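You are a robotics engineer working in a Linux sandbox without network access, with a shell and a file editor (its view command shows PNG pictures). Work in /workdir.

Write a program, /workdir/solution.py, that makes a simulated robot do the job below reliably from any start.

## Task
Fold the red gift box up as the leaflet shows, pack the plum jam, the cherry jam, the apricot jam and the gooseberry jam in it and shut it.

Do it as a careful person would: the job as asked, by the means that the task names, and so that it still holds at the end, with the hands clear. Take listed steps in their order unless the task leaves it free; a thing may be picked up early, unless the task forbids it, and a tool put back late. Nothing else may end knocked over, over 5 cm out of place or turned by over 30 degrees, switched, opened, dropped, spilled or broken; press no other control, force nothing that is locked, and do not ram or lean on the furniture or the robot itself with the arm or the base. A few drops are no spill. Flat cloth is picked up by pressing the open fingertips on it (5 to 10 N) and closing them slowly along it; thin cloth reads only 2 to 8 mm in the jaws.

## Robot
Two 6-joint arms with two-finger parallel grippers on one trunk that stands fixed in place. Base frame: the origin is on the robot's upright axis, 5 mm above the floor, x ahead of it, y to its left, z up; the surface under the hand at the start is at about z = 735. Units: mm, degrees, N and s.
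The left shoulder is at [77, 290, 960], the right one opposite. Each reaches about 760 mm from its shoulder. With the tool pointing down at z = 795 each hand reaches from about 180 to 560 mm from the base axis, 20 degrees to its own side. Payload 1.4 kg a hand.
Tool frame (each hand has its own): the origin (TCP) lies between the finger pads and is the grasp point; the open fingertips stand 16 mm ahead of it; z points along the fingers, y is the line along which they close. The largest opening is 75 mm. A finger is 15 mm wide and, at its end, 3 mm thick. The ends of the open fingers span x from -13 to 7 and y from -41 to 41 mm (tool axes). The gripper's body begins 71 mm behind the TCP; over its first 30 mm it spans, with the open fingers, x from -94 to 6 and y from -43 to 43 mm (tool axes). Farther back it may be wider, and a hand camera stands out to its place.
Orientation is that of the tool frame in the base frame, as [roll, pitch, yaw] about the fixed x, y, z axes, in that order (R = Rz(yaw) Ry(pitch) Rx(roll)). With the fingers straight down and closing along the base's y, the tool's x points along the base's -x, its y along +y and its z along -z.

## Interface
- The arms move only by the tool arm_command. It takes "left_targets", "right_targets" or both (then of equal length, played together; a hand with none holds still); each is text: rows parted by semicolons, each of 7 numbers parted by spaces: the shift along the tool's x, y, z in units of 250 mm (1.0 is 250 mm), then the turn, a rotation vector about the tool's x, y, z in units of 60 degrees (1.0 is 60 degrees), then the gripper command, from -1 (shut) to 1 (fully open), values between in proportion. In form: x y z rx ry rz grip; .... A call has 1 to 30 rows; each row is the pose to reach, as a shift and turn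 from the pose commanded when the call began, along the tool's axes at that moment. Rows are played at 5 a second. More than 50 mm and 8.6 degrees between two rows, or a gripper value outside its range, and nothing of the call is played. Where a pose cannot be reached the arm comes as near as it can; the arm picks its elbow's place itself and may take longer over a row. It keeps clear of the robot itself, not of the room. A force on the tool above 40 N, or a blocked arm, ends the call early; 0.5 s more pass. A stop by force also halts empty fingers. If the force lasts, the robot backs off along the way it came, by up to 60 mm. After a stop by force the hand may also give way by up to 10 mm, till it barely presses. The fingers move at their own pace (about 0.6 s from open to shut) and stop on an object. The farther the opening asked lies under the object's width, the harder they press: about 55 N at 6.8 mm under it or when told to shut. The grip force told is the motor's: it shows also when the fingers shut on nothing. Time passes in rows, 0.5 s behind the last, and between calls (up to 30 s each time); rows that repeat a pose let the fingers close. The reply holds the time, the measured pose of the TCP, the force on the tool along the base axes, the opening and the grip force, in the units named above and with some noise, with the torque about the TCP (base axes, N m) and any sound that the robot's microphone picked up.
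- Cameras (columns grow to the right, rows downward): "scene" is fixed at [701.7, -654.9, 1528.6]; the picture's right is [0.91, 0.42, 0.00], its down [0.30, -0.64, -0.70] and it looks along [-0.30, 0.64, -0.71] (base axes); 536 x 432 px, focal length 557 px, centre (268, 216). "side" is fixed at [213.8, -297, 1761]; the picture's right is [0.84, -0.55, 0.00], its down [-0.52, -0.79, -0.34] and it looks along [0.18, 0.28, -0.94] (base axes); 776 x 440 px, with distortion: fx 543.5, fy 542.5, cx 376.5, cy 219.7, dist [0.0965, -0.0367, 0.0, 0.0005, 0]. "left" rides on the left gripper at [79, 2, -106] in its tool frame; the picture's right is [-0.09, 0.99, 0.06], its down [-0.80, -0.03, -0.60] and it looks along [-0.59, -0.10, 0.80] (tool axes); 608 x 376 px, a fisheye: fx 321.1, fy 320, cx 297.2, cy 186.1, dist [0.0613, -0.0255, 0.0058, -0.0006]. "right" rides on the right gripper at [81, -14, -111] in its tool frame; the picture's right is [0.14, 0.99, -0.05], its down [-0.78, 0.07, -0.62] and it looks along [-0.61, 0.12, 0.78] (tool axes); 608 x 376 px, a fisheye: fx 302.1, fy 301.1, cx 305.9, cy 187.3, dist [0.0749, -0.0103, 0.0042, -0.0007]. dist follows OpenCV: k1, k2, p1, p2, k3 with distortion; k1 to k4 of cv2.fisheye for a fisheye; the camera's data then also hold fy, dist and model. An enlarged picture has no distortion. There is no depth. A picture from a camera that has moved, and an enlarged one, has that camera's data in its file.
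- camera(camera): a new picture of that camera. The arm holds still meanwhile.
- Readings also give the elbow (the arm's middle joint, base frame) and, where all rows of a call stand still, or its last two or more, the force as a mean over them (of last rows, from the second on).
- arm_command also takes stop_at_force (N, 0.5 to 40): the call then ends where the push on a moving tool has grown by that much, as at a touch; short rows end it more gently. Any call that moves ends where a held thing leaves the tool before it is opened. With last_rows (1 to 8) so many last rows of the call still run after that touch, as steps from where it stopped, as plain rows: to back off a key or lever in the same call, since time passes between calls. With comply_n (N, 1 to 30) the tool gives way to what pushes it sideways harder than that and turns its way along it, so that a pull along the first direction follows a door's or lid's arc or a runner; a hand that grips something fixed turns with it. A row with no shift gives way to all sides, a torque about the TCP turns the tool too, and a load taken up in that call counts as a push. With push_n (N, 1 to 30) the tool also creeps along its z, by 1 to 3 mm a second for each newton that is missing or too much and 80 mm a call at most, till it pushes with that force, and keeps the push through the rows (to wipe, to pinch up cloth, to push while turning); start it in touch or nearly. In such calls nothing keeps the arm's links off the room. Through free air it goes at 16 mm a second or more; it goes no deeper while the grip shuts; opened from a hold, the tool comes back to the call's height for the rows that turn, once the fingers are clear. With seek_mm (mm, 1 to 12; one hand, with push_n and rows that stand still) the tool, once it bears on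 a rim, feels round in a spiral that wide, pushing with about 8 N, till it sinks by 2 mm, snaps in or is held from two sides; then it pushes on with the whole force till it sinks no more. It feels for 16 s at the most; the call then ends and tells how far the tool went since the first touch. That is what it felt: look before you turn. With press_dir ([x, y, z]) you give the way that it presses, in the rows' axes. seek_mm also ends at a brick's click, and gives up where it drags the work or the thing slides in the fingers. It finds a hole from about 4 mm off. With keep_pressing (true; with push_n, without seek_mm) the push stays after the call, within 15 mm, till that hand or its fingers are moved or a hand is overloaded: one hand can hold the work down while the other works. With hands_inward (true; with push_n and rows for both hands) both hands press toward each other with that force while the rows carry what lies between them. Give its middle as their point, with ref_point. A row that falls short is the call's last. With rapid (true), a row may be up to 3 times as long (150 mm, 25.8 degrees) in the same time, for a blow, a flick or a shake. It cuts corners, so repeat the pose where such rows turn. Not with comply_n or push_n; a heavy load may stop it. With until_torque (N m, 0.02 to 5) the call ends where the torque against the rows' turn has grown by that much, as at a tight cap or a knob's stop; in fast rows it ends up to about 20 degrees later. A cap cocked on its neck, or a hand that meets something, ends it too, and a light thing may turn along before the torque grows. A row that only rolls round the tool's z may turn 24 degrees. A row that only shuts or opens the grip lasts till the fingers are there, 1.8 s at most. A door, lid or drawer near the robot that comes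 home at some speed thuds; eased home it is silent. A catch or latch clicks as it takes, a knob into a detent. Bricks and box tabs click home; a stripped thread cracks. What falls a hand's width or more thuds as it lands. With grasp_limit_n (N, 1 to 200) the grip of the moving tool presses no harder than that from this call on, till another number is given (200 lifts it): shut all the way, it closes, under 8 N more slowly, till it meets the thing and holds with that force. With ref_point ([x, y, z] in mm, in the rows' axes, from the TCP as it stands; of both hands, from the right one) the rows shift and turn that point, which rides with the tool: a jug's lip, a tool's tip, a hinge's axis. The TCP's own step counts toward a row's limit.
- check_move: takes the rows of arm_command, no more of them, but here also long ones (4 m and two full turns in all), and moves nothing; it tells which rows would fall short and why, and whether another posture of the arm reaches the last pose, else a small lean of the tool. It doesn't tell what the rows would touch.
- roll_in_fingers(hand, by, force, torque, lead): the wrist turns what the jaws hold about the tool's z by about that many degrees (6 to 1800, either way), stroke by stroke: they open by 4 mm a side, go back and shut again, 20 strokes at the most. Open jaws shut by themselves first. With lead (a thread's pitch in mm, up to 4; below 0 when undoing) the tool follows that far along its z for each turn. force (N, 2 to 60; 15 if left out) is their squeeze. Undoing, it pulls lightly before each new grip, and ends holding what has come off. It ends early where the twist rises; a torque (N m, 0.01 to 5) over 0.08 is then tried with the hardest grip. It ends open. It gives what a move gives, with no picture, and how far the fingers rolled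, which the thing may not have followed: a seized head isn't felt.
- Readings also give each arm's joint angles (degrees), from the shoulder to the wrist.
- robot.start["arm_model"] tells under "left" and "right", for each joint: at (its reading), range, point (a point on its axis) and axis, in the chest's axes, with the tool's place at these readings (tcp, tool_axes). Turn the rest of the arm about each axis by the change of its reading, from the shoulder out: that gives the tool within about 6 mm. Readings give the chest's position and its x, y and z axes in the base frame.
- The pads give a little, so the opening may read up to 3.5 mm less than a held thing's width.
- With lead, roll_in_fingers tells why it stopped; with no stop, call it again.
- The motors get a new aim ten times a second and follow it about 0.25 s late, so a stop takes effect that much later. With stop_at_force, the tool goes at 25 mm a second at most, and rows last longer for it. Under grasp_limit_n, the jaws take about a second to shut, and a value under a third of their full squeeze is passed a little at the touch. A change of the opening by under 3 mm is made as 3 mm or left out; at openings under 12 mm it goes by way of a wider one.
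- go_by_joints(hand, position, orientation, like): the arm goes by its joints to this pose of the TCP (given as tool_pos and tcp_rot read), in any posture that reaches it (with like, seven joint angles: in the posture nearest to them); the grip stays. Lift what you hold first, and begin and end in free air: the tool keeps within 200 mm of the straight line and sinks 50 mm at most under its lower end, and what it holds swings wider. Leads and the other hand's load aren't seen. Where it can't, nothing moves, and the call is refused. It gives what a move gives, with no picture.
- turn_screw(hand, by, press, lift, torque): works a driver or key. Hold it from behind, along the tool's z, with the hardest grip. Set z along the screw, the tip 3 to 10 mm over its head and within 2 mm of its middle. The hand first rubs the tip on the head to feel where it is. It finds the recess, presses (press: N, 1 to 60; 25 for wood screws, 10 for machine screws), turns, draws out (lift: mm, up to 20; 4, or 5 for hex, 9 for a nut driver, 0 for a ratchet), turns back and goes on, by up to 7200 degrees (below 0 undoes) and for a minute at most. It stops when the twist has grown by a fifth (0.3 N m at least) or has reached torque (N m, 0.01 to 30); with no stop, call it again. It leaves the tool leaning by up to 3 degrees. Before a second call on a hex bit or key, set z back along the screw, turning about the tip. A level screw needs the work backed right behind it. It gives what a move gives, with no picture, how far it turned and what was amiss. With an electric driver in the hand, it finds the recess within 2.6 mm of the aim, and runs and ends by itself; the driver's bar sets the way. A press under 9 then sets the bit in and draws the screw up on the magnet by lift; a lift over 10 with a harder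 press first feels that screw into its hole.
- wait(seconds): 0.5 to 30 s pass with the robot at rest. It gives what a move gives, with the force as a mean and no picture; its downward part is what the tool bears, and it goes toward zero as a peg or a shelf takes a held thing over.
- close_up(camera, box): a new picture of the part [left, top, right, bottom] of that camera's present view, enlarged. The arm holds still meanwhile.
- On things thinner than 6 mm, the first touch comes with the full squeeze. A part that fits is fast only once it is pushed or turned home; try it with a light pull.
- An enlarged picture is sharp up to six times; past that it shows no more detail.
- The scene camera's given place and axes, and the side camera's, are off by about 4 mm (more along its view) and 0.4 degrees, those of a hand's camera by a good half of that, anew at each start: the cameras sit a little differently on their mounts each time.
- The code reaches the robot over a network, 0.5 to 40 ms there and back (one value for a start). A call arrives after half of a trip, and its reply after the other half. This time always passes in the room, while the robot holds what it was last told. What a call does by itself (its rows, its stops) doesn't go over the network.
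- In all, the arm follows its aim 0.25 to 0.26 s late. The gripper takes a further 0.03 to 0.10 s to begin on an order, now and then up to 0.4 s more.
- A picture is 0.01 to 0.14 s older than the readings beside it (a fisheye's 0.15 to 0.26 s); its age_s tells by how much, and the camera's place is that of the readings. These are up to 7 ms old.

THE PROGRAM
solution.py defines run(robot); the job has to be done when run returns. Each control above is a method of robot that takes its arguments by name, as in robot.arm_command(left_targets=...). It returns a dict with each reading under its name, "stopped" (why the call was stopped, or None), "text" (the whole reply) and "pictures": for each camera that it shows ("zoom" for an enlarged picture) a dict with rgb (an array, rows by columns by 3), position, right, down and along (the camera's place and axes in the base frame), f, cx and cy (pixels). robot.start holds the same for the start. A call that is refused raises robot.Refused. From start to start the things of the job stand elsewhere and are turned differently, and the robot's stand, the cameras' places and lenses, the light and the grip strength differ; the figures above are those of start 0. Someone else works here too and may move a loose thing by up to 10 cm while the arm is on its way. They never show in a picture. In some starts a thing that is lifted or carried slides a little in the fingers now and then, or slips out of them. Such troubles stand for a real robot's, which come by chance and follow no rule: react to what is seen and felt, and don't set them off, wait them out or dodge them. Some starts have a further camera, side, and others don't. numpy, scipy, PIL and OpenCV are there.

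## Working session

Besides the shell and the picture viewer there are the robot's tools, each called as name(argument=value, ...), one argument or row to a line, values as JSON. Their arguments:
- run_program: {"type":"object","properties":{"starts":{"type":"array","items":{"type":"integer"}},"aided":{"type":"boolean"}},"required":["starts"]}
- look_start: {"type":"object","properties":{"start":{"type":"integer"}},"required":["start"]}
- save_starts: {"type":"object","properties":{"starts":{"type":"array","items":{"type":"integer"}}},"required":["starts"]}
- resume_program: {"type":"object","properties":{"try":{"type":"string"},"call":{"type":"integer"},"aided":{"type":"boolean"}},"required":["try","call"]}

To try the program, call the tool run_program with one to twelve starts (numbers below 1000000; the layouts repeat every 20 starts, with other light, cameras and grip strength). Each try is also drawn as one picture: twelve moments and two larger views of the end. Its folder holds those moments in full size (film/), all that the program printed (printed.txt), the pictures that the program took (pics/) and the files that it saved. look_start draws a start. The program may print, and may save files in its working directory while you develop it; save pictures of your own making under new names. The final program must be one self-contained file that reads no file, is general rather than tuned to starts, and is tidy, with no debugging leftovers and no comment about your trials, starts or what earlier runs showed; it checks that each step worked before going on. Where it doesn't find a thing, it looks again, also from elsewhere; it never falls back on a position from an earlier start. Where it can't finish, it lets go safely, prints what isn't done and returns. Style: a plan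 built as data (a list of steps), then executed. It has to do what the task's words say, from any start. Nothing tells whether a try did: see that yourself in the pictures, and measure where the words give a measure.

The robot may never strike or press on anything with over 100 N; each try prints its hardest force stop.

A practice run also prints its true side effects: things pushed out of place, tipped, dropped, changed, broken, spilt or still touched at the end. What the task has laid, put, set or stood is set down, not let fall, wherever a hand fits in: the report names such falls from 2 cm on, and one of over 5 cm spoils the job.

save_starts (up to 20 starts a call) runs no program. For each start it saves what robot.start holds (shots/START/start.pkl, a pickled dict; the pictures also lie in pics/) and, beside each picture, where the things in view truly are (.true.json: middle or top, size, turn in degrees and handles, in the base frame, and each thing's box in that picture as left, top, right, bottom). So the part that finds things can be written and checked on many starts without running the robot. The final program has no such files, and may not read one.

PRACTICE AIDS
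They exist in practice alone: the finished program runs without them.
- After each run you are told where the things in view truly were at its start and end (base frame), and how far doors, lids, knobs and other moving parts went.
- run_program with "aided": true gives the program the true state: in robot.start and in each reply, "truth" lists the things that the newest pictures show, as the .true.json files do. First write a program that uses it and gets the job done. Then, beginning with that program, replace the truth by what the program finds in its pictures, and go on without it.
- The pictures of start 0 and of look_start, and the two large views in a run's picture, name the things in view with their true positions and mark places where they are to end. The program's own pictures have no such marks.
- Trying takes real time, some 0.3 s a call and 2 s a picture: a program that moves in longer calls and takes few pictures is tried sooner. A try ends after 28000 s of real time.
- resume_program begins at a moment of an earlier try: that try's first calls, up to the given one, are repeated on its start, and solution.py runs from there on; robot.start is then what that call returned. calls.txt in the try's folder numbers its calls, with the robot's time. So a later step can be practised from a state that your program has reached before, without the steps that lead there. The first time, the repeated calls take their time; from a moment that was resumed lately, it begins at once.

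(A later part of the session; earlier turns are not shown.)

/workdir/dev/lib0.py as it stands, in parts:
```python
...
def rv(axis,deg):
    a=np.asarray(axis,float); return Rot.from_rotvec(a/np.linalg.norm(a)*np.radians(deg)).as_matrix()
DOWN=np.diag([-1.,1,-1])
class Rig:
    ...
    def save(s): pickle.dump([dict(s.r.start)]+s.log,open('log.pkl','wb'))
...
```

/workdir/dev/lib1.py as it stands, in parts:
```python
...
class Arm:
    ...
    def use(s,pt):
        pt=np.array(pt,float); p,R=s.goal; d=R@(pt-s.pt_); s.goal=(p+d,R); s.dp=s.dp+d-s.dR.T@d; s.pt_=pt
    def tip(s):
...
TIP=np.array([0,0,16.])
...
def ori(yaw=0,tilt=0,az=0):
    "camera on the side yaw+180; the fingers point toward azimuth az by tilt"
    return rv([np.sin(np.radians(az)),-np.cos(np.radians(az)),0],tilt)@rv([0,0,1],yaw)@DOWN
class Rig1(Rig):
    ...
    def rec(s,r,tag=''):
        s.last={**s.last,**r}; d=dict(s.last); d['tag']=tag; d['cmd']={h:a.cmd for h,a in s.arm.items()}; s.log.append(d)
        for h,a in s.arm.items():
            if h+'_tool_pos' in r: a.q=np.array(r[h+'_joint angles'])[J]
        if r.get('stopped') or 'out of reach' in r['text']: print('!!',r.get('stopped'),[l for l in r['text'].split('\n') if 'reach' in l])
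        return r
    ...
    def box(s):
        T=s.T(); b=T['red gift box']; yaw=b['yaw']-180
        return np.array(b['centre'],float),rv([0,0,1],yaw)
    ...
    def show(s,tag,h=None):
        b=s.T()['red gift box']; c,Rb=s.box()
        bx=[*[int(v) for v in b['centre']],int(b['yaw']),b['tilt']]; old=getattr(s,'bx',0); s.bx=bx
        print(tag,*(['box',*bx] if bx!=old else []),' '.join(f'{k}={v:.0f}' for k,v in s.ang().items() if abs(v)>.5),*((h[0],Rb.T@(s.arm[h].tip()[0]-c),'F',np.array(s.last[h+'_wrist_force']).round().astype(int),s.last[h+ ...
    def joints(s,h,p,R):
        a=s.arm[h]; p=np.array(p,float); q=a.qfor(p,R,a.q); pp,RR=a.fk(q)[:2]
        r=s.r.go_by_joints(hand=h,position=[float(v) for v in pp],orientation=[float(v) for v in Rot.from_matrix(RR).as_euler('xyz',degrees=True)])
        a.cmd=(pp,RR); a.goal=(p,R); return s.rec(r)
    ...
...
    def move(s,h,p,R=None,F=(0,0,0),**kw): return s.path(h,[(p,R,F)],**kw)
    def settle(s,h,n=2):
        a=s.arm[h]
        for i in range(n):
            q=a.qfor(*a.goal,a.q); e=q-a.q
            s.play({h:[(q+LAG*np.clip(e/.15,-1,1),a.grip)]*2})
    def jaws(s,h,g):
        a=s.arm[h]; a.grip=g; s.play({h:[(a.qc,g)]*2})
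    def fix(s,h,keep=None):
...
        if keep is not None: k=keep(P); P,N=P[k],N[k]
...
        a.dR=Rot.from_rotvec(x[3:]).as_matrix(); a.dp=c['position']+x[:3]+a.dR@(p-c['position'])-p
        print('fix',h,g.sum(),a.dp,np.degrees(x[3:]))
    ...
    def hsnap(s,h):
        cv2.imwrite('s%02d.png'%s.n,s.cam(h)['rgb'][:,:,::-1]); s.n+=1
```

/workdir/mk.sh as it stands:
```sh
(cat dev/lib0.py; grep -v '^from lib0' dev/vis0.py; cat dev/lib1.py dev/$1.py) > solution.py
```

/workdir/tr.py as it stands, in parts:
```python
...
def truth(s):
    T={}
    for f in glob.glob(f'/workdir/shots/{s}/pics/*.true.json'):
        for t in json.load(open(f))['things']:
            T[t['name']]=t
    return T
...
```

```bash
cd /workdir; cat > dev/e2.py <<'E'
def run(robot):
    g=Rig1(robot); L,R='left','right'; a=g.arm[L]
    g.joints(L,[330,200,900],DOWN); g.joints(R,[330,-250,900],DOWN)
    c,Rb=g.box(); W=lambda u,v,z:g.box()[0]+g.box()[1]@[u,v,z]
    O=lambda t,k=10:g.box()[1]@rv([0,1,0],t)@ori(-90,k,-90)
    g.path(L,[(W(60,100,130),O(0))],grip=1); g.fix(L)
    v=10; a.use([0,-38.5,16])
    g.move(L,W(80,v,12),O(2.5)); g.settle(L,1)
    g.move(L,W(80,v,1.5),F=(0,0,-12),step=3); p=a.tip()[0]
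    g.move(L,p,F=(0,0,-12),grip=-1,grasp_limit_n=8,hold=5)
    g.path(L,[(p,O(k),(0,0,-12)) for k in range(2,-7,-1)]); g.show(f'roll',L)
    g.jaws(L,1); g.move(L,p+[0,0,10],step=2); a.use(TIP); g.move(L,W(155,50,30),O(30,25),grip=-1); g.show('off',L)
    g.move(R,W(10,-130,110),Rb@ori(70,20,90),grip=-1); g.fix(R)
    g.move(R,W(0,-45,15),Rb@ori(45,40,90)); g.settle(R,1); g.move(R,W(0,-45,1),F=(0,0,-12),step=3); g.show('hold',R)
    v=45
    g.move(L,W(152,v,10),O(30,25));g.move(L,W(152,v,-1.5),F=(0,0,-2),step=3); g.show('down',L)
    for u in(140,130,120):
        g.move(L,W(u,v,-1.5),F=(-2,0,-1),step=3); g.show(f'u{u}',L)
    g.hsnap(L)
    arc=lambda t,r=30:W(91.5+r*np.cos(np.radians(t)),v,r*np.sin(np.radians(t)))
    for t in(45,70,90,115,140):
        g.path(L,[(arc(k),O(30+max(0,k-100)*.8,25)) for k in range(20,t+1,5)]); g.show(f'arc{t}',L)
        g.path(L,[(arc(k),O(30+max(0,k-100)*.8,25)) for k in range(t,19,-5)]); g.show(f'  rel',L)
    g.rec(robot.wait(seconds=10)); g.show('wait')
    g.path(L,[(arc(k),O(30+max(0,k-100)*.8,25)) for k in range(20,t+1,5)]); g.show(f'arc{t}',L); g.hsnap(L)
    g.rec(robot.wait(seconds=20)); g.show('wait',L)
    g.path(L,[(arc(k),O(30+max(0,k-100)*.8,25)) for k in range(t,19,-5)]); g.show(f'  rel',L)
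    g.rec(robot.wait(seconds=30)); g.show('wait')
    g.save()
E
sh mk.sh e2
```

```text
(no output)
```

run_program(
  starts=[0],
  aided=true,
)

```text
start 0: the program ran to its end; ended at 157 s after 41 calls; force stops 0; side effects: jam box is still touched; picture: runs/014_start0/film.png
truly, at the start (base frame, mm): red gift box middle [324.0, 86.0, 736.0], turned 172.0 degrees; plum jam middle [549.0, 5.0, 762.0], turned -7.0 degrees; red gift box inside top [324.0, 85.0, 738.0], turned 172.0 degrees; cherry jam middle [508.0, -134.0, 762.0], turned -163.0 degrees; apricot jam middle [525.0, -67.0, 762.0], turned -78.0 degrees; gooseberry jam middle [574.0, 80.0, 762.0], turned -99.0 degrees; red gift box front wall middle [339.0, 187.0, 736.0], turned to -0.0 degrees (shut 90.0, open 0.0); red gift box wall top middle [343.0, 216.0, 736.0], turned to -0.0 degrees (shut 90.0, open 0.0); red gift box right side middle [208.0, 103.0, 736.0], turned to 0.0 degrees (shut 90.0, open 0.0); red gift box right front ear middle [223.0, 205.0, 736.0], turned to -0.0 degrees (shut 90.0, open 0.0); red gift box inner wall middle [347.0, 244.0, 736.0], turned to -0.0 degrees (shut 90.0, open 0.0); red gift box left side middle [440.0, 69.0, 736.0], turned to 0.0 degrees (shut 90.0, open 0.0); red gift box back wall middle [309.0, -15.0, 736.0], turned to -0.0 degrees (shut 90.0, open 0.0); red gift box left front ear middle [455.0, 170.0, 736.0], turned to -0.0 degrees (shut 90.0, open 0.0); red gift box right back ear middle [193.0, 3.0, 736.0], turned to 0.0 degrees (shut 90.0, open 0.0); red gift box left back ear middle [425.0, -32.0, 736.0], turned to 0.0 degrees (shut 90.0, open 0.0)
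truly, at the end (base frame, mm): red gift box middle [328.0, 89.0, 736.0], turned 171.0 degrees; plum jam middle [549.0, 5.0, 762.0], turned -7.0 degrees; red gift box inside top [327.0, 87.0, 738.0], turned 171.0 degrees; cherry jam middle [508.0, -134.0, 762.0], turned -163.0 degrees; apricot jam middle [525.0, -67.0, 762.0], turned -78.0 degrees; gooseberry jam middle [574.0, 80.0, 762.0], turned -99.0 degrees; red gift box back wall middle [312.0, -12.0, 736.0], turned to 0.0 degrees (shut 90.0, open 0.0); red gift box left front ear middle [459.0, 172.0, 736.0], turned to 0.0 degrees (shut 90.0, open 0.0); red gift box left side middle [443.0, 71.0, 736.0], turned to 0.0 degrees (shut 90.0, open 0.0); red gift box right back ear middle [197.0, 6.0, 736.0], turned to 0.0 degrees (shut 90.0, open 0.0); red gift box left back ear middle [428.0, -30.0, 736.0], turned to 0.0 degrees (shut 90.0, open 0.0); red gift box right side middle [212.0, 106.0, 736.0], turned to 0.0 degrees (shut 90.0, open 0.0); red gift box front wall middle [343.0, 190.0, 736.0], turned to 0.0 degrees (shut 90.0, open 0.0); red gift box lid middle [297.0, -108.0, 736.0], turned to -0.0 degrees (shut 90.0, open 0.0); red gift box wall top middle [348.0, 218.0, 736.0], turned to -0.0 degrees (shut 90.0, open 0.0); red gift box inner wall middle [352.0, 246.0, 736.0], turned to -0.0 degrees (shut 90.0, open 0.0)
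truly, parts that move: red gift box front wall turns from 90 (shut) to 0 (open) degrees: -0 at the start, -0 to -0 on the way, 0 at the end; red gift box wall top turns from 90 (shut) to 0 (open) degrees: -0 at the start, -0 to -0 on the way, -0 at the end; red gift box right side turns from 90 (shut) to 0 (open) degrees: 0 at the start, 0 to 0 on the way, 0 at the end; red gift box right front ear turns from 90 (shut) to 0 (open) degrees: -0 at the start, -0 to -0 on the way, -0 at the end; red gift box inner wall turns from 90 (shut) to 0 (open) degrees: -0 at the start, -0 to -0 on the way, -0 at the end; red gift box left side turns from 90 (shut) to 0 (open) degrees: 0 at the start, 0 to 9.2 on the way, 0 at the end; red gift box back wall turns from 90 (shut) to 0 (open) degrees: -0 at the start, -0 to -0 on the way, 0 at the end; red gift box left front ear turns from 90 (shut) to 0 (open) degrees: -0 at the start, -0 to -0 on the way, 0 at the end
fix left 129 [ 0.4 -3.2 -2.6] [ 0.   0.5 -2.5]
roll box 328 87 736 171 0 LS=9 l [73.2 11.9 -1.1] F [ 4 -3 11] 56.0
miss left 11 [ 16.7  75.   32.2  85.   60.  -74.7]
off box 327 87 736 171 0  l [156.7  50.5  33.7] F [-5  1  1] 36.2
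fix right 53 [  4.9 -16.5  -7.5] [-2.9  1.3  1.1]
hold  r [ -3.5 -48.9   3.4] F [ 0 -3 21] 
miss left 10 [ 17.3  78.6  29.7  85.   59.9 -74.7]
miss left 9 [ 17.3  80.8  27.9  85.   59.9 -74.9]
down  l [158.1  44.9   0.3] F [-8  2  5] 
miss left 7 [ 17.5  79.2  31.8  85.   59.9 -75.5]
u140  l [137.   43.1   4. ] F [-7  2  0] 
miss left 5 [ 17.7  78.   34.9  85.   59.9 -76.1]
u130  l [126.4  41.8   5.1] F [2 0 1] 
miss left 4 [ 17.9  76.9  37.9  85.   59.8 -76.6]
u120  l [117.3  42.7   3.6] F [ 7 -1  2] 
miss left 4 [ 18.1  71.7  43.2  85.   59.8 -76.5]
arc45  l [104.7  44.6  15.6] F [10 -2 -1] 
miss left 4 [ 17.9  74.6  39.7  85.   59.8 -76.4]
  rel  l [125.   44.7  12.6] F [-10   3   1] 
miss left 2 [ 18.3  69.2  47.   85.   59.7 -76.9]
arc70  l [96.4 44.  22.7] F [10 -2 -3] 
miss left 4 [ 17.9  74.6  39.7  85.   59.8 -76.4]
  rel  l [124.4  43.9  12. ] F [-11   2   2] 
arc90  l [85.8 45.4 24.4] F [10 -2 -2] 
miss left 4 [ 17.9  74.6  39.7  85.   59.8 -76.4]
  rel box 327 88 736 171 0  l [125.2  44.1  12.8] F [-1  1  2] 
miss left 10 [ 17.6  67.9  52.5  85.   57.5 -74.8]
arc115  l [74.4 46.6 24.4] F [0 0 1] 
miss left 4 [ 17.8  74.5  39.8  85.   59.9 -76.5]
  rel  l [124.3  45.3  12.1] F [-9  1  1] 
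miss left 25 [ 15.6  70.1  53.3  85.   53.  -68.6]
arc140  l [63.7 45.8 18.4] F [-5  0  2] 
miss left 4 [ 17.8  74.5  39.8  85.   59.9 -76.5]
  rel  l [123.9  46.1  11.4] F [-4  1  1] 
wait 
miss left 25 [ 15.6  70.1  53.3  85.   53.  -68.6]
arc140  l [63.2 46.1 17.8] F [ 2 -1  1] 
wait box 328 88 736 171 0  l [62.2 45.9 17.8] F [ 1 -1  1] 
miss left 4 [ 17.8  74.6  39.6  85.   59.9 -76.5]
  rel  l [123.1  46.3  11.7] F [-9  2  0] 
wait box 328 89 736 171 0
```

```bash
cd /workdir && ls && ls dev && cat mk.sh && cat dev/lib0.py && cat dev/vis0.py
```

```text
dev
m.png
m1.png
m2.png
mk.sh
mm.py
mont.py
pics
runs
shots
solution.py
start0
tr.py
an0.py
an1.py
an2.py
an3.py
an4.py
an5.py
an6.py
an7.py
an8.py
an9.py
e1.py
e2.py
e3.py
env.py
lib0.py
lib1.py
vis0.py
(cat dev/lib0.py; grep -v '^from lib0' dev/vis0.py; cat dev/lib1.py dev/$1.py) > solution.py
import pickle, time
import numpy as np, cv2
from scipy.spatial.transform import Rotation as Rot
def rpy(a): return Rot.from_euler('xyz',a,degrees=True).as_matrix()
def rv(axis,deg):
    a=np.asarray(axis,float); return Rot.from_rotvec(a/np.linalg.norm(a)*np.radians(deg)).as_matrix()
DOWN=np.diag([-1.,1,-1])
class Rig:
    def __init__(s,robot):
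        s.r=robot; s.last=robot.start; s.log=[]
        s.cmd={h:(np.array(s.last[h+'_tool_pos'],float),rpy(s.last[h+'_tcp_rot'])) for h in('left','right')}
        s.grip={'left':1,'right':1}
    def rec(s,r,tag=''):
        s.last=r; d=dict(r); d['cmd']=dict(s.cmd); d['tag']=tag; s.log.append(d); return r
    def joints(s,h,p,R):
        r=s.r.go_by_joints(hand=h,position=[float(v) for v in p],orientation=[float(v) for v in Rot.from_matrix(R).as_euler('xyz',degrees=True)])
        s.cmd[h]=(np.array(p,float),R); return s.rec(r)
    def move(s,h,p,R=None,grip=None,step=30,hold=0,**kw):
        p0,R0=s.cmd[h]; R=R0 if R is None else R
        if grip is not None: s.grip[h]=grip
        d=R0.T@(np.array(p)-p0); w=np.degrees(Rot.from_matrix(R0.T@R).as_rotvec())
        n=int(max(1,np.ceil(np.linalg.norm(d)/step),np.ceil(np.linalg.norm(w)/7)))
        fr=[(i+1)/n for i in range(n)]+[1]*hold
        rows='; '.join(' '.join('%.5f'%v for v in [*(d*f/250),*(w*f/60),s.grip[h]]) for f in fr)
        r=s.r.arm_command(**{h+'_targets':rows},**kw)
        s.cmd[h]=(np.array(p,float),R); return s.rec(r)
    def err(s,h):
        p,R=s.cmd[h]
        return np.round(np.array(s.last[h+'_tool_pos'])-p,1),np.round(np.degrees(Rot.from_matrix(rpy(s.last[h+'_tcp_rot'])@R.T).as_rotvec()),1)
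    def cam(s,c,tag=''): return s.rec(s.r.camera(camera=c),tag)['pictures'][c]
    def zoom(s,c,box,tag=''): return s.rec(s.r.close_up(camera=c,box=[int(v) for v in box]),tag or c)['pictures']['zoom']
    def save(s): pickle.dump([dict(s.r.start)]+s.log,open('log.pkl','wb'))
def project(c,P):
    P=np.atleast_2d(P)-c['position']; x=P@c['right'];y=P@c['down'];z=P@c['along']
    m=c.get('model'); fy=c.get('fy',c['f'])
    if m=='fisheye':
        r=np.hypot(x,y)+1e-9; t=np.arctan2(r,z); k=c['dist']; td=t*(1+k[0]*t**2+k[1]*t**4+k[2]*t**6+k[3]*t**8); a=x*td/r;b=y*td/r
    else:
        a=x/z;b=y/z
        if m=='radial':
            k1,k2,p1,p2,k3=c['dist']; r2=a*a+b*b; g=1+k1*r2+k2*r2**2+k3*r2**3
            a,b=a*g+2*p1*a*b+p2*(r2+2*a*a),b*g+p1*(r2+2*b*b)+2*p2*a*b
    return np.stack([c['f']*a+c['cx'],fy*b+c['cy']],-1)
from lib0 import *
from scipy.optimize import least_squares
from scipy.ndimage import map_coordinates
HALF=[[(0,183.8),(33,183.8)],[(35,186.7),(65,186.7)],[(67,183.8),(86,183.8),(89,136)],[(96,133),(131.5,133),(141,114),(141,75)],[(142.8,74),(142.8,-74)],[(141,-75),(141,-113.5),(130.5,-132.3),(100,-132.3)],[(98,-138),(104,-141.5),(112,-150),(118.5,-160),(129.7,-181.5),(129.7,-248.7),(88,-264.8)],[(82.3,-271.3),(70.5,-314.3),(0,-314.3)]]
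def outline(step=4):
    P=[];N=[]
    for ch in HALF:
        for a,b in zip(ch,ch[1:]):
            a=np.array(a,float);b=np.array(b,float);l=np.linalg.norm(b-a);n=max(1,int(l/step));d=(b-a)/l
            for t in (np.arange(n)+.5)/n:
                p=a+t*(b-a)
                for s in(1,-1): P.append([s*p[0],p[1],1.5]);N.append([-s*d[1],d[0],0])
    return np.array(P),np.array(N)
def redness(rgb):
    f=cv2.GaussianBlur(rgb.astype(np.float32),(0,0),.7)
    return (f[...,0]-f[...,1])/(f[...,0]+f[...,1]+20)
def edges(c,red,P,N,rng):
    q=project(c,P); T=np.cross(N,[0,0,1]); t=project(c,P+T)-q; t/=np.linalg.norm(t,axis=1)[:,None]; n=np.stack([t[:,1],-t[:,0]],1)
    n*=np.sign(((project(c,P+N)-q)*n).sum(1))[:,None]
    s=np.arange(-rng-4,rng+4.1,.5); X=q[:,None]+s[None,:,None]*n[:,None]
    v=map_coordinates(red,[X[...,1],X[...,0]],order=1,cval=np.nan)
    g=v[:,6:-10]-v[:,10:-6]; ok=(v[:,:-16]>.18)&(v[:,16:]<0.05)&(map_coordinates(c['rgb'][...,1],[X[...,1],X[...,0]],order=1)[:,16:]>115); g=np.where(ok,g,0); g=np.nan_to_num(g)
    k=g.argmax(1); good=g.max(1)>.08
    return good,q+s[8:-8][k][:,None]*n,n
def moved(c,x):
    R=Rot.from_rotvec(x[3:]).as_matrix(); d=dict(c); d['position']=c['position']+x[:3]
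    for k in('right','down','along'): d[k]=R@c[k]
    return d
def fitcam(c,P0,N,rngs=(40,25,12,6,4,3),sp=30,sr=.2):
    red=redness(c['rgb']); x=np.zeros(6)
    for rng in rngs:
        cc=moved(c,x); P=P0.copy(); 
        g,q,n=edges(cc,red,P,N,rng)
        f=lambda x:np.concatenate([((project(moved(c,x),P[g])-q[g])*n[g]).sum(1),x[:3]/sp*(10 if rng>20 else 1),x[3:]/sr])
        o=least_squares(f,x,loss='cauchy',f_scale=max(.7,rng/5),x_scale=[1,1,1,.005,.005,.005]); x=o.x
    return x,g,q,n,o
```

```bash
cd /workdir && cat dev/lib1.py && cat dev/e2.py && cat dev/env.py && cat tr.py && cat mm.py
```

```text
np.set_printoptions(suppress=True,precision=1,linewidth=200)
J=[0,1,3,4,5,6]
LAG=np.array([.35,1.1,.95,1,.95,1])
KJ=np.array([80,80,80,10,10,10.])
class Arm:
    def __init__(s,h,st):
        m=st['arm_model'][h]; s.h=h
        s.w=np.array(m['axis'])[J]; s.w/=np.linalg.norm(s.w,axis=1)[:,None]; s.pt=np.array(m['point'])[J]; s.at=np.array(m['at'])[J]; s.rng=np.array(m['range'])[J]
        s.tcp=np.array(m['tcp']); s.R0=Rot.from_matrix(np.array(m['tool_axes']).T).as_matrix(); s.chest=np.array([0,0,960.])
        s.pt_=TIP; s.q=s.at.copy(); s.cmd=s.fk(s.q)[:2]; s.grip=1; s.dp=np.zeros(3); s.dR=np.eye(3); s.goal=s.tip()
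    def fk(s,q):
        R=np.eye(3); t=s.chest; ax=[];pt=[]
        Qs=Rot.from_rotvec(s.w*np.radians(q-s.at)[:,None]).as_matrix()
        for w,p,Q in zip(s.w,s.pt,Qs):
            ax.append(R@w); pt.append(R@p+t); t=t+R@(p-Q@p); R=R@Q
        return R@s.tcp+t,R@s.R0,np.array(ax),np.array(pt)
    def ik(s,p1,R1,q):
        q=q.copy(); lo=s.rng[:,0]+3; hi=s.rng[:,1]-3
        for i in range(60):
            p,R,ax,pt=s.fk(q); p=p+R@s.pt_; Jm=np.hstack([np.cross(ax,p-pt),ax*20]).T
            e=np.r_[p1-p,20*Rot.from_matrix(R1@R.T).as_rotvec()]
            free=np.ones(6,bool)
            for k in range(3):
                A=Jm*free; d=np.degrees(np.linalg.solve(A.T@A+np.eye(6),A.T@e)); bad=((q>=hi)&(d>0))|((q<=lo)&(d<0))
                if not bad.any(): break
                free&=~bad
            if abs(d).max()<.002: break
            q=np.clip(q+d*min(1,8/abs(d).max()),lo,hi)
        s.miss=np.degrees(np.linalg.norm(e[3:])/20)
        return q
    def give(s,q,F):
        p,R,ax,pt=s.fk(q); return np.degrees(np.cross(ax,p+R@s.pt_-pt)@F/1000/KJ)
    def use(s,pt):
        pt=np.array(pt,float); p,R=s.goal; d=R@(pt-s.pt_); s.goal=(p+d,R); s.dp=s.dp+d-s.dR.T@d; s.pt_=pt
    def tip(s):
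        p,R=s.fk(s.q)[:2]; return p+R@s.pt_+s.dp,s.dR@R
    def qfor(s,p,R,q):
        R=s.dR.T@R; return s.ik(p-s.dp,R,q)
TIP=np.array([0,0,16.])
NAMES={'LS':'left side','RS':'right side','LFE':'left front ear','RFE':'right front ear','LBE':'left back ear','RBE':'right back ear','FW':'front wall','WT':'wall top','IW':'inner wall','BW':'back wall','LID':'lid','LW':'left lid wing','RW':'right lid wing','FL':'lid flap'}
def ori(yaw=0,tilt=0,az=0):
    "camera on the side yaw+180; the fingers point toward azimuth az by tilt"
    return rv([np.sin(np.radians(az)),-np.cos(np.radians(az)),0],tilt)@rv([0,0,1],yaw)@DOWN
class Rig1(Rig):
    def __init__(s,robot):
        s.r=robot; s.log=[]; s.last=dict(robot.start); s.arm={h:Arm(h,robot.start) for h in('left','right')}; s.n=0
    def rec(s,r,tag=''):
        s.last={**s.last,**r}; d=dict(s.last); d['tag']=tag; d['cmd']={h:a.cmd for h,a in s.arm.items()}; s.log.append(d)
        for h,a in s.arm.items():
            if h+'_tool_pos' in r: a.q=np.array(r[h+'_joint angles'])[J]
        if r.get('stopped') or 'out of reach' in r['text']: print('!!',r.get('stopped'),[l for l in r['text'].split('\n') if 'reach' in l])
        return r
    def T(s): return {t['name']:t for t in s.last['truth']}
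    def box(s):
        T=s.T(); b=T['red gift box']; yaw=b['yaw']-180
        return np.array(b['centre'],float),rv([0,0,1],yaw)
    def ang(s):
        T=s.T(); return {k:T['red gift box '+n]['now'] for k,n in NAMES.items() if 'red gift box '+n in T}
    def show(s,tag,h=None):
        b=s.T()['red gift box']; c,Rb=s.box()
        bx=[*[int(v) for v in b['centre']],int(b['yaw']),b['tilt']]; old=getattr(s,'bx',0); s.bx=bx
        print(tag,*(['box',*bx] if bx!=old else []),' '.join(f'{k}={v:.0f}' for k,v in s.ang().items() if abs(v)>.5),*((h[0],Rb.T@(s.arm[h].tip()[0]-c),'F',np.array(s.last[h+'_wrist_force']).round().astype(int),s.last[h+'_finger_gap'] if s.last[h+'_finger_gap']>.5 else '') if h else ()))
    def joints(s,h,p,R):
        a=s.arm[h]; p=np.array(p,float); q=a.qfor(p,R,a.q); pp,RR=a.fk(q)[:2]
        r=s.r.go_by_joints(hand=h,position=[float(v) for v in pp],orientation=[float(v) for v in Rot.from_matrix(RR).as_euler('xyz',degrees=True)])
        a.cmd=(pp,RR); a.goal=(p,R); return s.rec(r)
    def play(s,rows,**kw):
        n=max(len(v) for v in rows.values())
        for i in range(0,n,30):
            arg={}
            for h,v in rows.items():
                a=s.arm[h]; v=(v+[v[-1]]*n)[:n][i:i+30]; p0,R0=a.cmd; out=[]
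                for q,g in v:
                    p,R=a.fk(q)[:2]; out.append(' '.join('%.5f'%x for x in [*(R0.T@(p-p0)/250),*(np.degrees(Rot.from_matrix(R0.T@R).as_rotvec())/60),g]))
                a.cmd=(p,R); a.qc=q; arg[h+'_targets']='; '.join(out)
            r=s.rec(s.r.arm_command(**arg,**kw))
        return r
    def rows(s,h,poses,step=25,grip=None,hold=0,ff=1):
        a=s.arm[h]; p0,R0=a.goal; q=a.qfor(p0,R0,a.q); rows=[]; sg=np.zeros(6)
        if grip is not None: a.grip=grip
        F0=getattr(a,'F',np.zeros(3))
        for p,R,*F in poses:
            F=np.array(F[0],float) if F else np.zeros(3)
            p=np.array(p,float); R=R0 if R is None else R
            w=Rot.from_matrix(R@R0.T).as_rotvec(); n=int(max(1,np.ceil(np.linalg.norm(F-F0)/2),np.ceil(np.linalg.norm(p-p0)/step),np.ceil(np.degrees(np.linalg.norm(w))/5)))
            for f in (np.arange(n)+1)/n:
                q1=a.qfor(p0+f*(p-p0),Rot.from_rotvec(w*f).as_matrix()@R0,q); sg=np.clip(sg+np.clip((q1-q)/.15,-1,1),-1,1); q=q1
                rows.append((q+LAG*sg*ff+a.give(q,F0+f*(F-F0)),a.grip))
            p0,R0,F0=p,R,F; a.F=F
        a.goal=(p0,R0)
        if a.miss>1: print('miss',h,round(a.miss),q)
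        return rows+rows[-1:]*hold
    def path(s,h,poses,step=25,grip=None,hold=2,ff=1,**kw): return s.play({h:s.rows(h,poses,step,grip,hold,ff)},rapid=True,**kw)
    def move(s,h,p,R=None,F=(0,0,0),**kw): return s.path(h,[(p,R,F)],**kw)
    def settle(s,h,n=2):
        a=s.arm[h]
        for i in range(n):
            q=a.qfor(*a.goal,a.q); e=q-a.q
            s.play({h:[(q+LAG*np.clip(e/.15,-1,1),a.grip)]*2})
    def jaws(s,h,g):
        a=s.arm[h]; a.grip=g; s.play({h:[(a.qc,g)]*2})
    def fix(s,h,keep=None):
        a=s.arm[h]; s.rec(s.r.wait(seconds=1)); c=s.cam(h); b,Rb=s.box(); P,N=outline()
        if keep is not None: k=keep(P); P,N=P[k],N[k]
        x,g,q,n,o=fitcam(c,P@Rb.T+b,N@Rb.T); p,R=a.fk(a.q)[:2]; p=p+R@a.pt_
        a.dR=Rot.from_rotvec(x[3:]).as_matrix(); a.dp=c['position']+x[:3]+a.dR@(p-c['position'])-p
        print('fix',h,g.sum(),a.dp,np.degrees(x[3:]))
    def snap(s,p,rad=80,cams=('scene',)):
        for cam in cams:
            c=s.r.start['pictures'][cam]; q=project(c,p)[0]; r=rad*c['f']/np.linalg.norm(p-c['position']); H,W=c['rgb'].shape[:2]
            z=s.zoom(cam,[max(0,q[0]-r*W/H),max(0,q[1]-r),min(W,q[0]+r*W/H),min(H,q[1]+r)])
            cv2.imwrite('s%02d.png'%s.n,z['rgb'][:,:,::-1]); s.n+=1
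    def hsnap(s,h):
        cv2.imwrite('s%02d.png'%s.n,s.cam(h)['rgb'][:,:,::-1]); s.n+=1
def run(robot):
    g=Rig1(robot); L,R='left','right'; a=g.arm[L]
    g.joints(L,[330,200,900],DOWN); g.joints(R,[330,-250,900],DOWN)
    c,Rb=g.box(); W=lambda u,v,z:g.box()[0]+g.box()[1]@[u,v,z]
    O=lambda t,k=10:g.box()[1]@rv([0,1,0],t)@ori(-90,k,-90)
    g.path(L,[(W(60,100,130),O(0))],grip=1); g.fix(L)
    v=10; a.use([0,-38.5,16])
    g.move(L,W(80,v,12),O(2.5)); g.settle(L,1)
    g.move(L,W(80,v,1.5),F=(0,0,-12),step=3); p=a.tip()[0]
    g.move(L,p,F=(0,0,-12),grip=-1,grasp_limit_n=8,hold=5)
    g.path(L,[(p,O(k),(0,0,-12)) for k in range(2,-7,-1)]); g.show(f'roll',L)
    g.jaws(L,1); g.move(L,p+[0,0,10],step=2); a.use(TIP); g.move(L,W(155,50,30),O(30,25),grip=-1); g.show('off',L)
    g.move(R,W(10,-130,110),Rb@ori(70,20,90),grip=-1); g.fix(R)
    g.move(R,W(0,-45,15),Rb@ori(45,40,90)); g.settle(R,1); g.move(R,W(0,-45,1),F=(0,0,-12),step=3); g.show('hold',R)
    v=45
    g.move(L,W(152,v,10),O(30,25));g.move(L,W(152,v,-1.5),F=(0,0,-2),step=3); g.show('down',L)
    for u in(140,130,120):
        g.move(L,W(u,v,-1.5),F=(-2,0,-1),step=3); g.show(f'u{u}',L)
    g.hsnap(L)
    arc=lambda t,r=30:W(91.5+r*np.cos(np.radians(t)),v,r*np.sin(np.radians(t)))
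    for t in(45,70,90,115,140):
        g.path(L,[(arc(k),O(30+max(0,k-100)*.8,25)) for k in range(20,t+1,5)]); g.show(f'arc{t}',L)
        g.path(L,[(arc(k),O(30+max(0,k-100)*.8,25)) for k in range(t,19,-5)]); g.show(f'  rel',L)
    g.rec(robot.wait(seconds=10)); g.show('wait')
    g.path(L,[(arc(k),O(30+max(0,k-100)*.8,25)) for k in range(20,t+1,5)]); g.show(f'arc{t}',L); g.hsnap(L)
    g.rec(robot.wait(seconds=20)); g.show('wait',L)
    g.path(L,[(arc(k),O(30+max(0,k-100)*.8,25)) for k in range(t,19,-5)]); g.show(f'  rel',L)
    g.rec(robot.wait(seconds=30)); g.show('wait')
    g.save()
import sys; sys.path.insert(0,'/workdir/dev')
exec(open('/workdir/dev/lib0.py').read()); exec(open('/workdir/dev/vis0.py').read()); exec(open('/workdir/dev/lib1.py').read())
import json,glob,numpy as np
def truth(s):
    T={}
    for f in glob.glob(f'/workdir/shots/{s}/pics/*.true.json'):
        for t in json.load(open(f))['things']:
            T[t['name']]=t
    return T
if __name__=='__main__':
    names=set()
    for s in range(20):
        T=truth(s); names|=set(T)
        b=T['red gift box']
        print(s,b['centre'],b['size'],b['yaw'],T['red gift box inside']['size'],[(n[:3],T[n]['centre']) for n in T if 'jam' in n],T['plum jam']['size'])
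    print(names)
import sys,cv2,numpy as np
# mm.py out cols scale files...
out=sys.argv[1]; cols=int(sys.argv[2]); sc=float(sys.argv[3]); fs=sys.argv[4:]
ims=[cv2.imread(f) for f in fs]
ims=[cv2.resize(i,None,fx=sc,fy=sc,interpolation=cv2.INTER_CUBIC if sc>1 else cv2.INTER_AREA) for i in ims]
H=max(i.shape[0] for i in ims); W=max(i.shape[1] for i in ims)
rows=(len(ims)+cols-1)//cols
M=np.zeros((rows*H,cols*W,3),np.uint8)
for k,i in enumerate(ims):
    r,c=divmod(k,cols)
    cv2.putText(i,fs[k].split('/')[-1][:-4],(3,14),0,0.5,(0,255,255),1)
    M[r*H:r*H+i.shape[0],c*W:c*W+i.shape[1]]=i
cv2.imwrite(out,M)
```

View /workdir/start0/pics/000_scene.png

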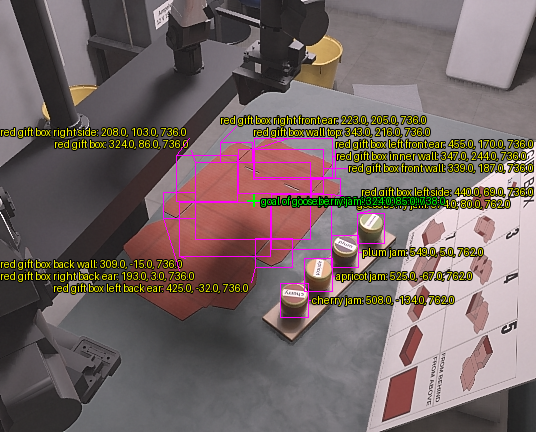

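View /workdir/start0/pics/000_side.png

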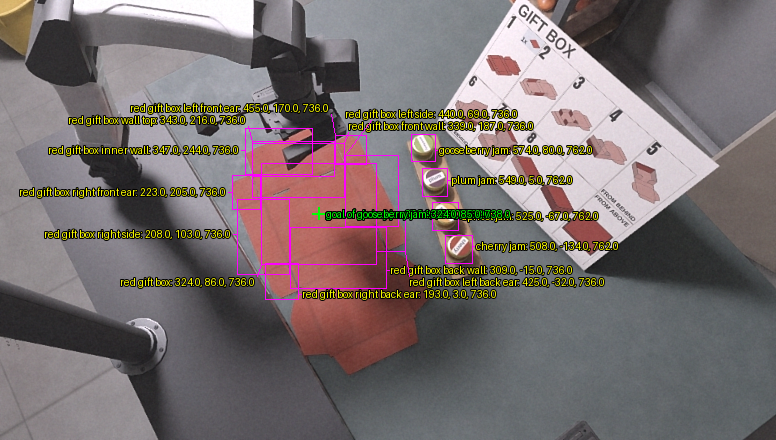

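```bash
cd /workdir && ls runs runs/001* runs/001*/pics runs/014_start0 && cat start0/pics/000_side.json | head -c 1500; echo; python3 -c "
from tr import *
T=truth(0)
for k,v in T.items(): print({a:b for a,b in v.items() if a!='box'})
"
```

```text
runs:
002_start19
003_start10
005_start16
006_start16
007_start16
008_start314
009_start419
010_start419
011_start0
012_start0
013_start0
014_start0

runs/014_start0:
calls.txt
film
film.png
log.pkl
pics
printed.txt
s00.png
s01.png
solution.py

{'name': 'red gift box', 'centre': [324.0, 86.0, 736.0], 'size': [183.0, 153.0, 3.0], 'yaw': 172.0, 'tilt': 0, 'foot_top_z': [735.0, 738.0]}
{'name': 'plum jam', 'centre': [549.0, 5.0, 762.0], 'size': [46.0, 46.0, 38.0], 'yaw': -7.0, 'tilt': 0, 'foot_top_z': [743.0, 781.0]}
{'name': 'red gift box inside', 'top': [324.0, 85.0, 738.0], 'size': [156.0, 116.0], 'yaw': 172.0}
{'name': 'cherry jam', 'centre': [508.0, -134.0, 762.0], 'size': [46.0, 46.0, 38.0], 'yaw': -163.0, 'tilt': 0, 'foot_top_z': [743.0, 781.0]}
{'name': 'apricot jam', 'centre': [525.0, -67.0, 762.0], 'size': [46.0, 46.0, 38.0], 'yaw': -78.0, 'tilt': 0, 'foot_top_z': [743.0, 781.0]}
{'name': 'gooseberry jam', 'centre': [574.0, 80.0, 762.0], 'size': [46.0, 46.0, 38.0], 'yaw': -99.0, 'tilt': 0, 'foot_top_z': [743.0, 781.0]}
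{'name': 'red gift box front wall', 'centre': [339.0, 187.0, 736.0], 'moves': 'turns', 'axis': [0.99, -0.15, 0.0], 'pivot': [335.0, 162.0, 736.0], 'now': -0.0, 'shut_open': [90.0, 0.0]}
{'name': 'red gift box wall top', 'centre': [343.0, 216.0, 736.0], 'moves': 'turns', 'axis': [0.99, -0.15, 0.0], 'pivot': [343.0, 212.0, 736.0], 'now': -0.0, 'shut_open': [90.0, 0.0]}
{'name': 'red gift box right side', 'centre': [208.0, 103.0, 736.0], 'moves': 'turns', 'axis': [0.15, 0.99, 0.0], 'pivot': [233.0, 100.0, 736.0], 'now': 0.0, 'shut_open': [90.0, 0.0]}
{'name': 'red gift box right front ear', 'centre': [223.0, 205.0, 736.0], 'handles': [[231.0, 227.0, 736.0]], 'moves': 'turns', 'axis': [0.99, -0.15, 0.0], 'pivot': [218.0, 176.0, 736.0], 'now': -0.0, 'shut_open': [90.0, 0.0]}
{'name': 'red gift box inner wall', 'centre': [347.0, 244.0, 736.0], 'handles': [[350.0, 261.0, 736.0]], 'moves': 'turns', 'axis': [0.99, -0.15, 0.0], 'pivot': [344.0, 219.0, 736.0], 'now': -0.0, 'shut_open': [90.0, 0.0]}
{'name': 'red gift box left side', 'centre': [440.0, 69.0, 736.0], 'moves': 'turns', 'axis': [-0.15, -0.99, 0.0], 'pivot': [414.0, 73.0, 736.0], 'now': 0.0, 'shut_open': [90.0, 0.0]}
{'name': 'red gift box back wall', 'centre': [309.0, -15.0, 736.0], 'moves': 'turns', 'axis': [-0.99, 0.15, 0.0], 'pivot': [313.0, 10.0, 736.0], 'now': -0.0, 'shut_open': [90.0, 0.0]}
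{'name': 'red gift box left front ear', 'centre': [455.0, 170.0, 736.0], 'handles': [[448.0, 194.0, 736.0]], 'moves': 'turns', 'axis': [0.99, -0.15, 0.0], 'pivot': [451.0, 141.0, 736.0], 'now': -0.0, 'shut_open': [90.0, 0.0]}
{'name': 'red gift box right back ear', 'centre': [193.0, 3.0, 736.0], 'handles': [[194.0, -20.0, 736.0]], 'moves': 'turns', 'axis': [-0.99, 0.15, 0.0], 'pivot': [197.0, 31.0, 736.0], 'now': 0.0, 'shut_open': [90.0, 0.0]}
{'name': 'red gift box left back ear', 'centre': [425.0, -32.0, 736.0], 'handles': [[411.0, -52.0, 736.0]], 'moves': 'turns', 'axis': [-0.99, 0.15, 0.0], 'pivot': [430.0, -4.0, 736.0], 'now': 0.0, 'shut_open': [90.0, 0.0]}ls: cannot access 'runs/001*': No such file or directory
ls: cannot access 'runs/001*/pics': No such file or directory
```

```bash
cd /workdir && ls runs/002_start19 runs/002_start19/pics pics; cat runs/014_start0/printed.txt
```

```text
pics:

runs/002_start19:
calls.txt
film
film.png
pics
printed.txt
solution.py
z0.png
z1.png
z2.png
z3.png
z4.png
z5.png
z6.png
z7.png
z8.png

runs/002_start19/pics:
000_left.json
000_left.png
000_right.json
000_right.png
000_scene.json
000_scene.png
000_side.json
000_side.png
001_zoom.json
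001_zoom.png
002_zoom.json
002_zoom.png
003_zoom.json
003_zoom.png
004_zoom.json
004_zoom.png
005_zoom.json
005_zoom.png
006_zoom.json
006_zoom.png
007_zoom.json
007_zoom.png
008_zoom.json
008_zoom.png
009_zoom.json
009_zoom.png
fix left 129 [ 0.4 -3.2 -2.6] [ 0.   0.5 -2.5]
roll box 328 87 736 171 0 LS=9 l [73.2 11.9 -1.1] F [ 4 -3 11] 56.0
miss left 11 [ 16.7  75.   32.2  85.   60.  -74.7]
off box 327 87 736 171 0  l [156.7  50.5  33.7] F [-5  1  1] 36.2
fix right 53 [  4.9 -16.5  -7.5] [-2.9  1.3  1.1]
hold  r [ -3.5 -48.9   3.4] F [ 0 -3 21] 
miss left 10 [ 17.3  78.6  29.7  85.   59.9 -74.7]
miss left 9 [ 17.3  80.8  27.9  85.   59.9 -74.9]
down  l [158.1  44.9   0.3] F [-8  2  5] 
miss left 7 [ 17.5  79.2  31.8  85.   59.9 -75.5]
u140  l [137.   43.1   4. ] F [-7  2  0] 
miss left 5 [ 17.7  78.   34.9  85.   59.9 -76.1]
u130  l [126.4  41.8   5.1] F [2 0 1] 
miss left 4 [ 17.9  76.9  37.9  85.   59.8 -76.6]
u120  l [117.3  42.7   3.6] F [ 7 -1  2] 
miss left 4 [ 18.1  71.7  43.2  85.   59.8 -76.5]
arc45  l [104.7  44.6  15.6] F [10 -2 -1] 
miss left 4 [ 17.9  74.6  39.7  85.   59.8 -76.4]
  rel  l [125.   44.7  12.6] F [-10   3   1] 
miss left 2 [ 18.3  69.2  47.   85.   59.7 -76.9]
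arc70  l [96.4 44.  22.7] F [10 -2 -3] 
miss left 4 [ 17.9  74.6  39.7  85.   59.8 -76.4]
  rel  l [124.4  43.9  12. ] F [-11   2   2] 
arc90  l [85.8 45.4 24.4] F [10 -2 -2] 
miss left 4 [ 17.9  74.6  39.7  85.   59.8 -76.4]
  rel box 327 88 736 171 0  l [125.2  44.1  12.8] F [-1  1  2] 
miss left 10 [ 17.6  67.9  52.5  85.   57.5 -74.8]
arc115  l [74.4 46.6 24.4] F [0 0 1] 
miss left 4 [ 17.8  74.5  39.8  85.   59.9 -76.5]
  rel  l [124.3  45.3  12.1] F [-9  1  1] 
miss left 25 [ 15.6  70.1  53.3  85.   53.  -68.6]
arc140  l [63.7 45.8 18.4] F [-5  0  2] 
miss left 4 [ 17.8  74.5  39.8  85.   59.9 -76.5]
  rel  l [123.9  46.1  11.4] F [-4  1  1] 
wait 
miss left 25 [ 15.6  70.1  53.3  85.   53.  -68.6]
arc140  l [63.2 46.1 17.8] F [ 2 -1  1] 
wait box 328 88 736 171 0  l [62.2 45.9 17.8] F [ 1 -1  1] 
miss left 4 [ 17.8  74.6  39.6  85.   59.9 -76.5]
  rel  l [123.1  46.3  11.7] F [-9  2  0] 
wait box 328 89 736 171 0 
```

```bash
cd /workdir && python3 mm.py m.png 3 0.6 runs/002_start19/z*.png
```

```text
(no output)
```

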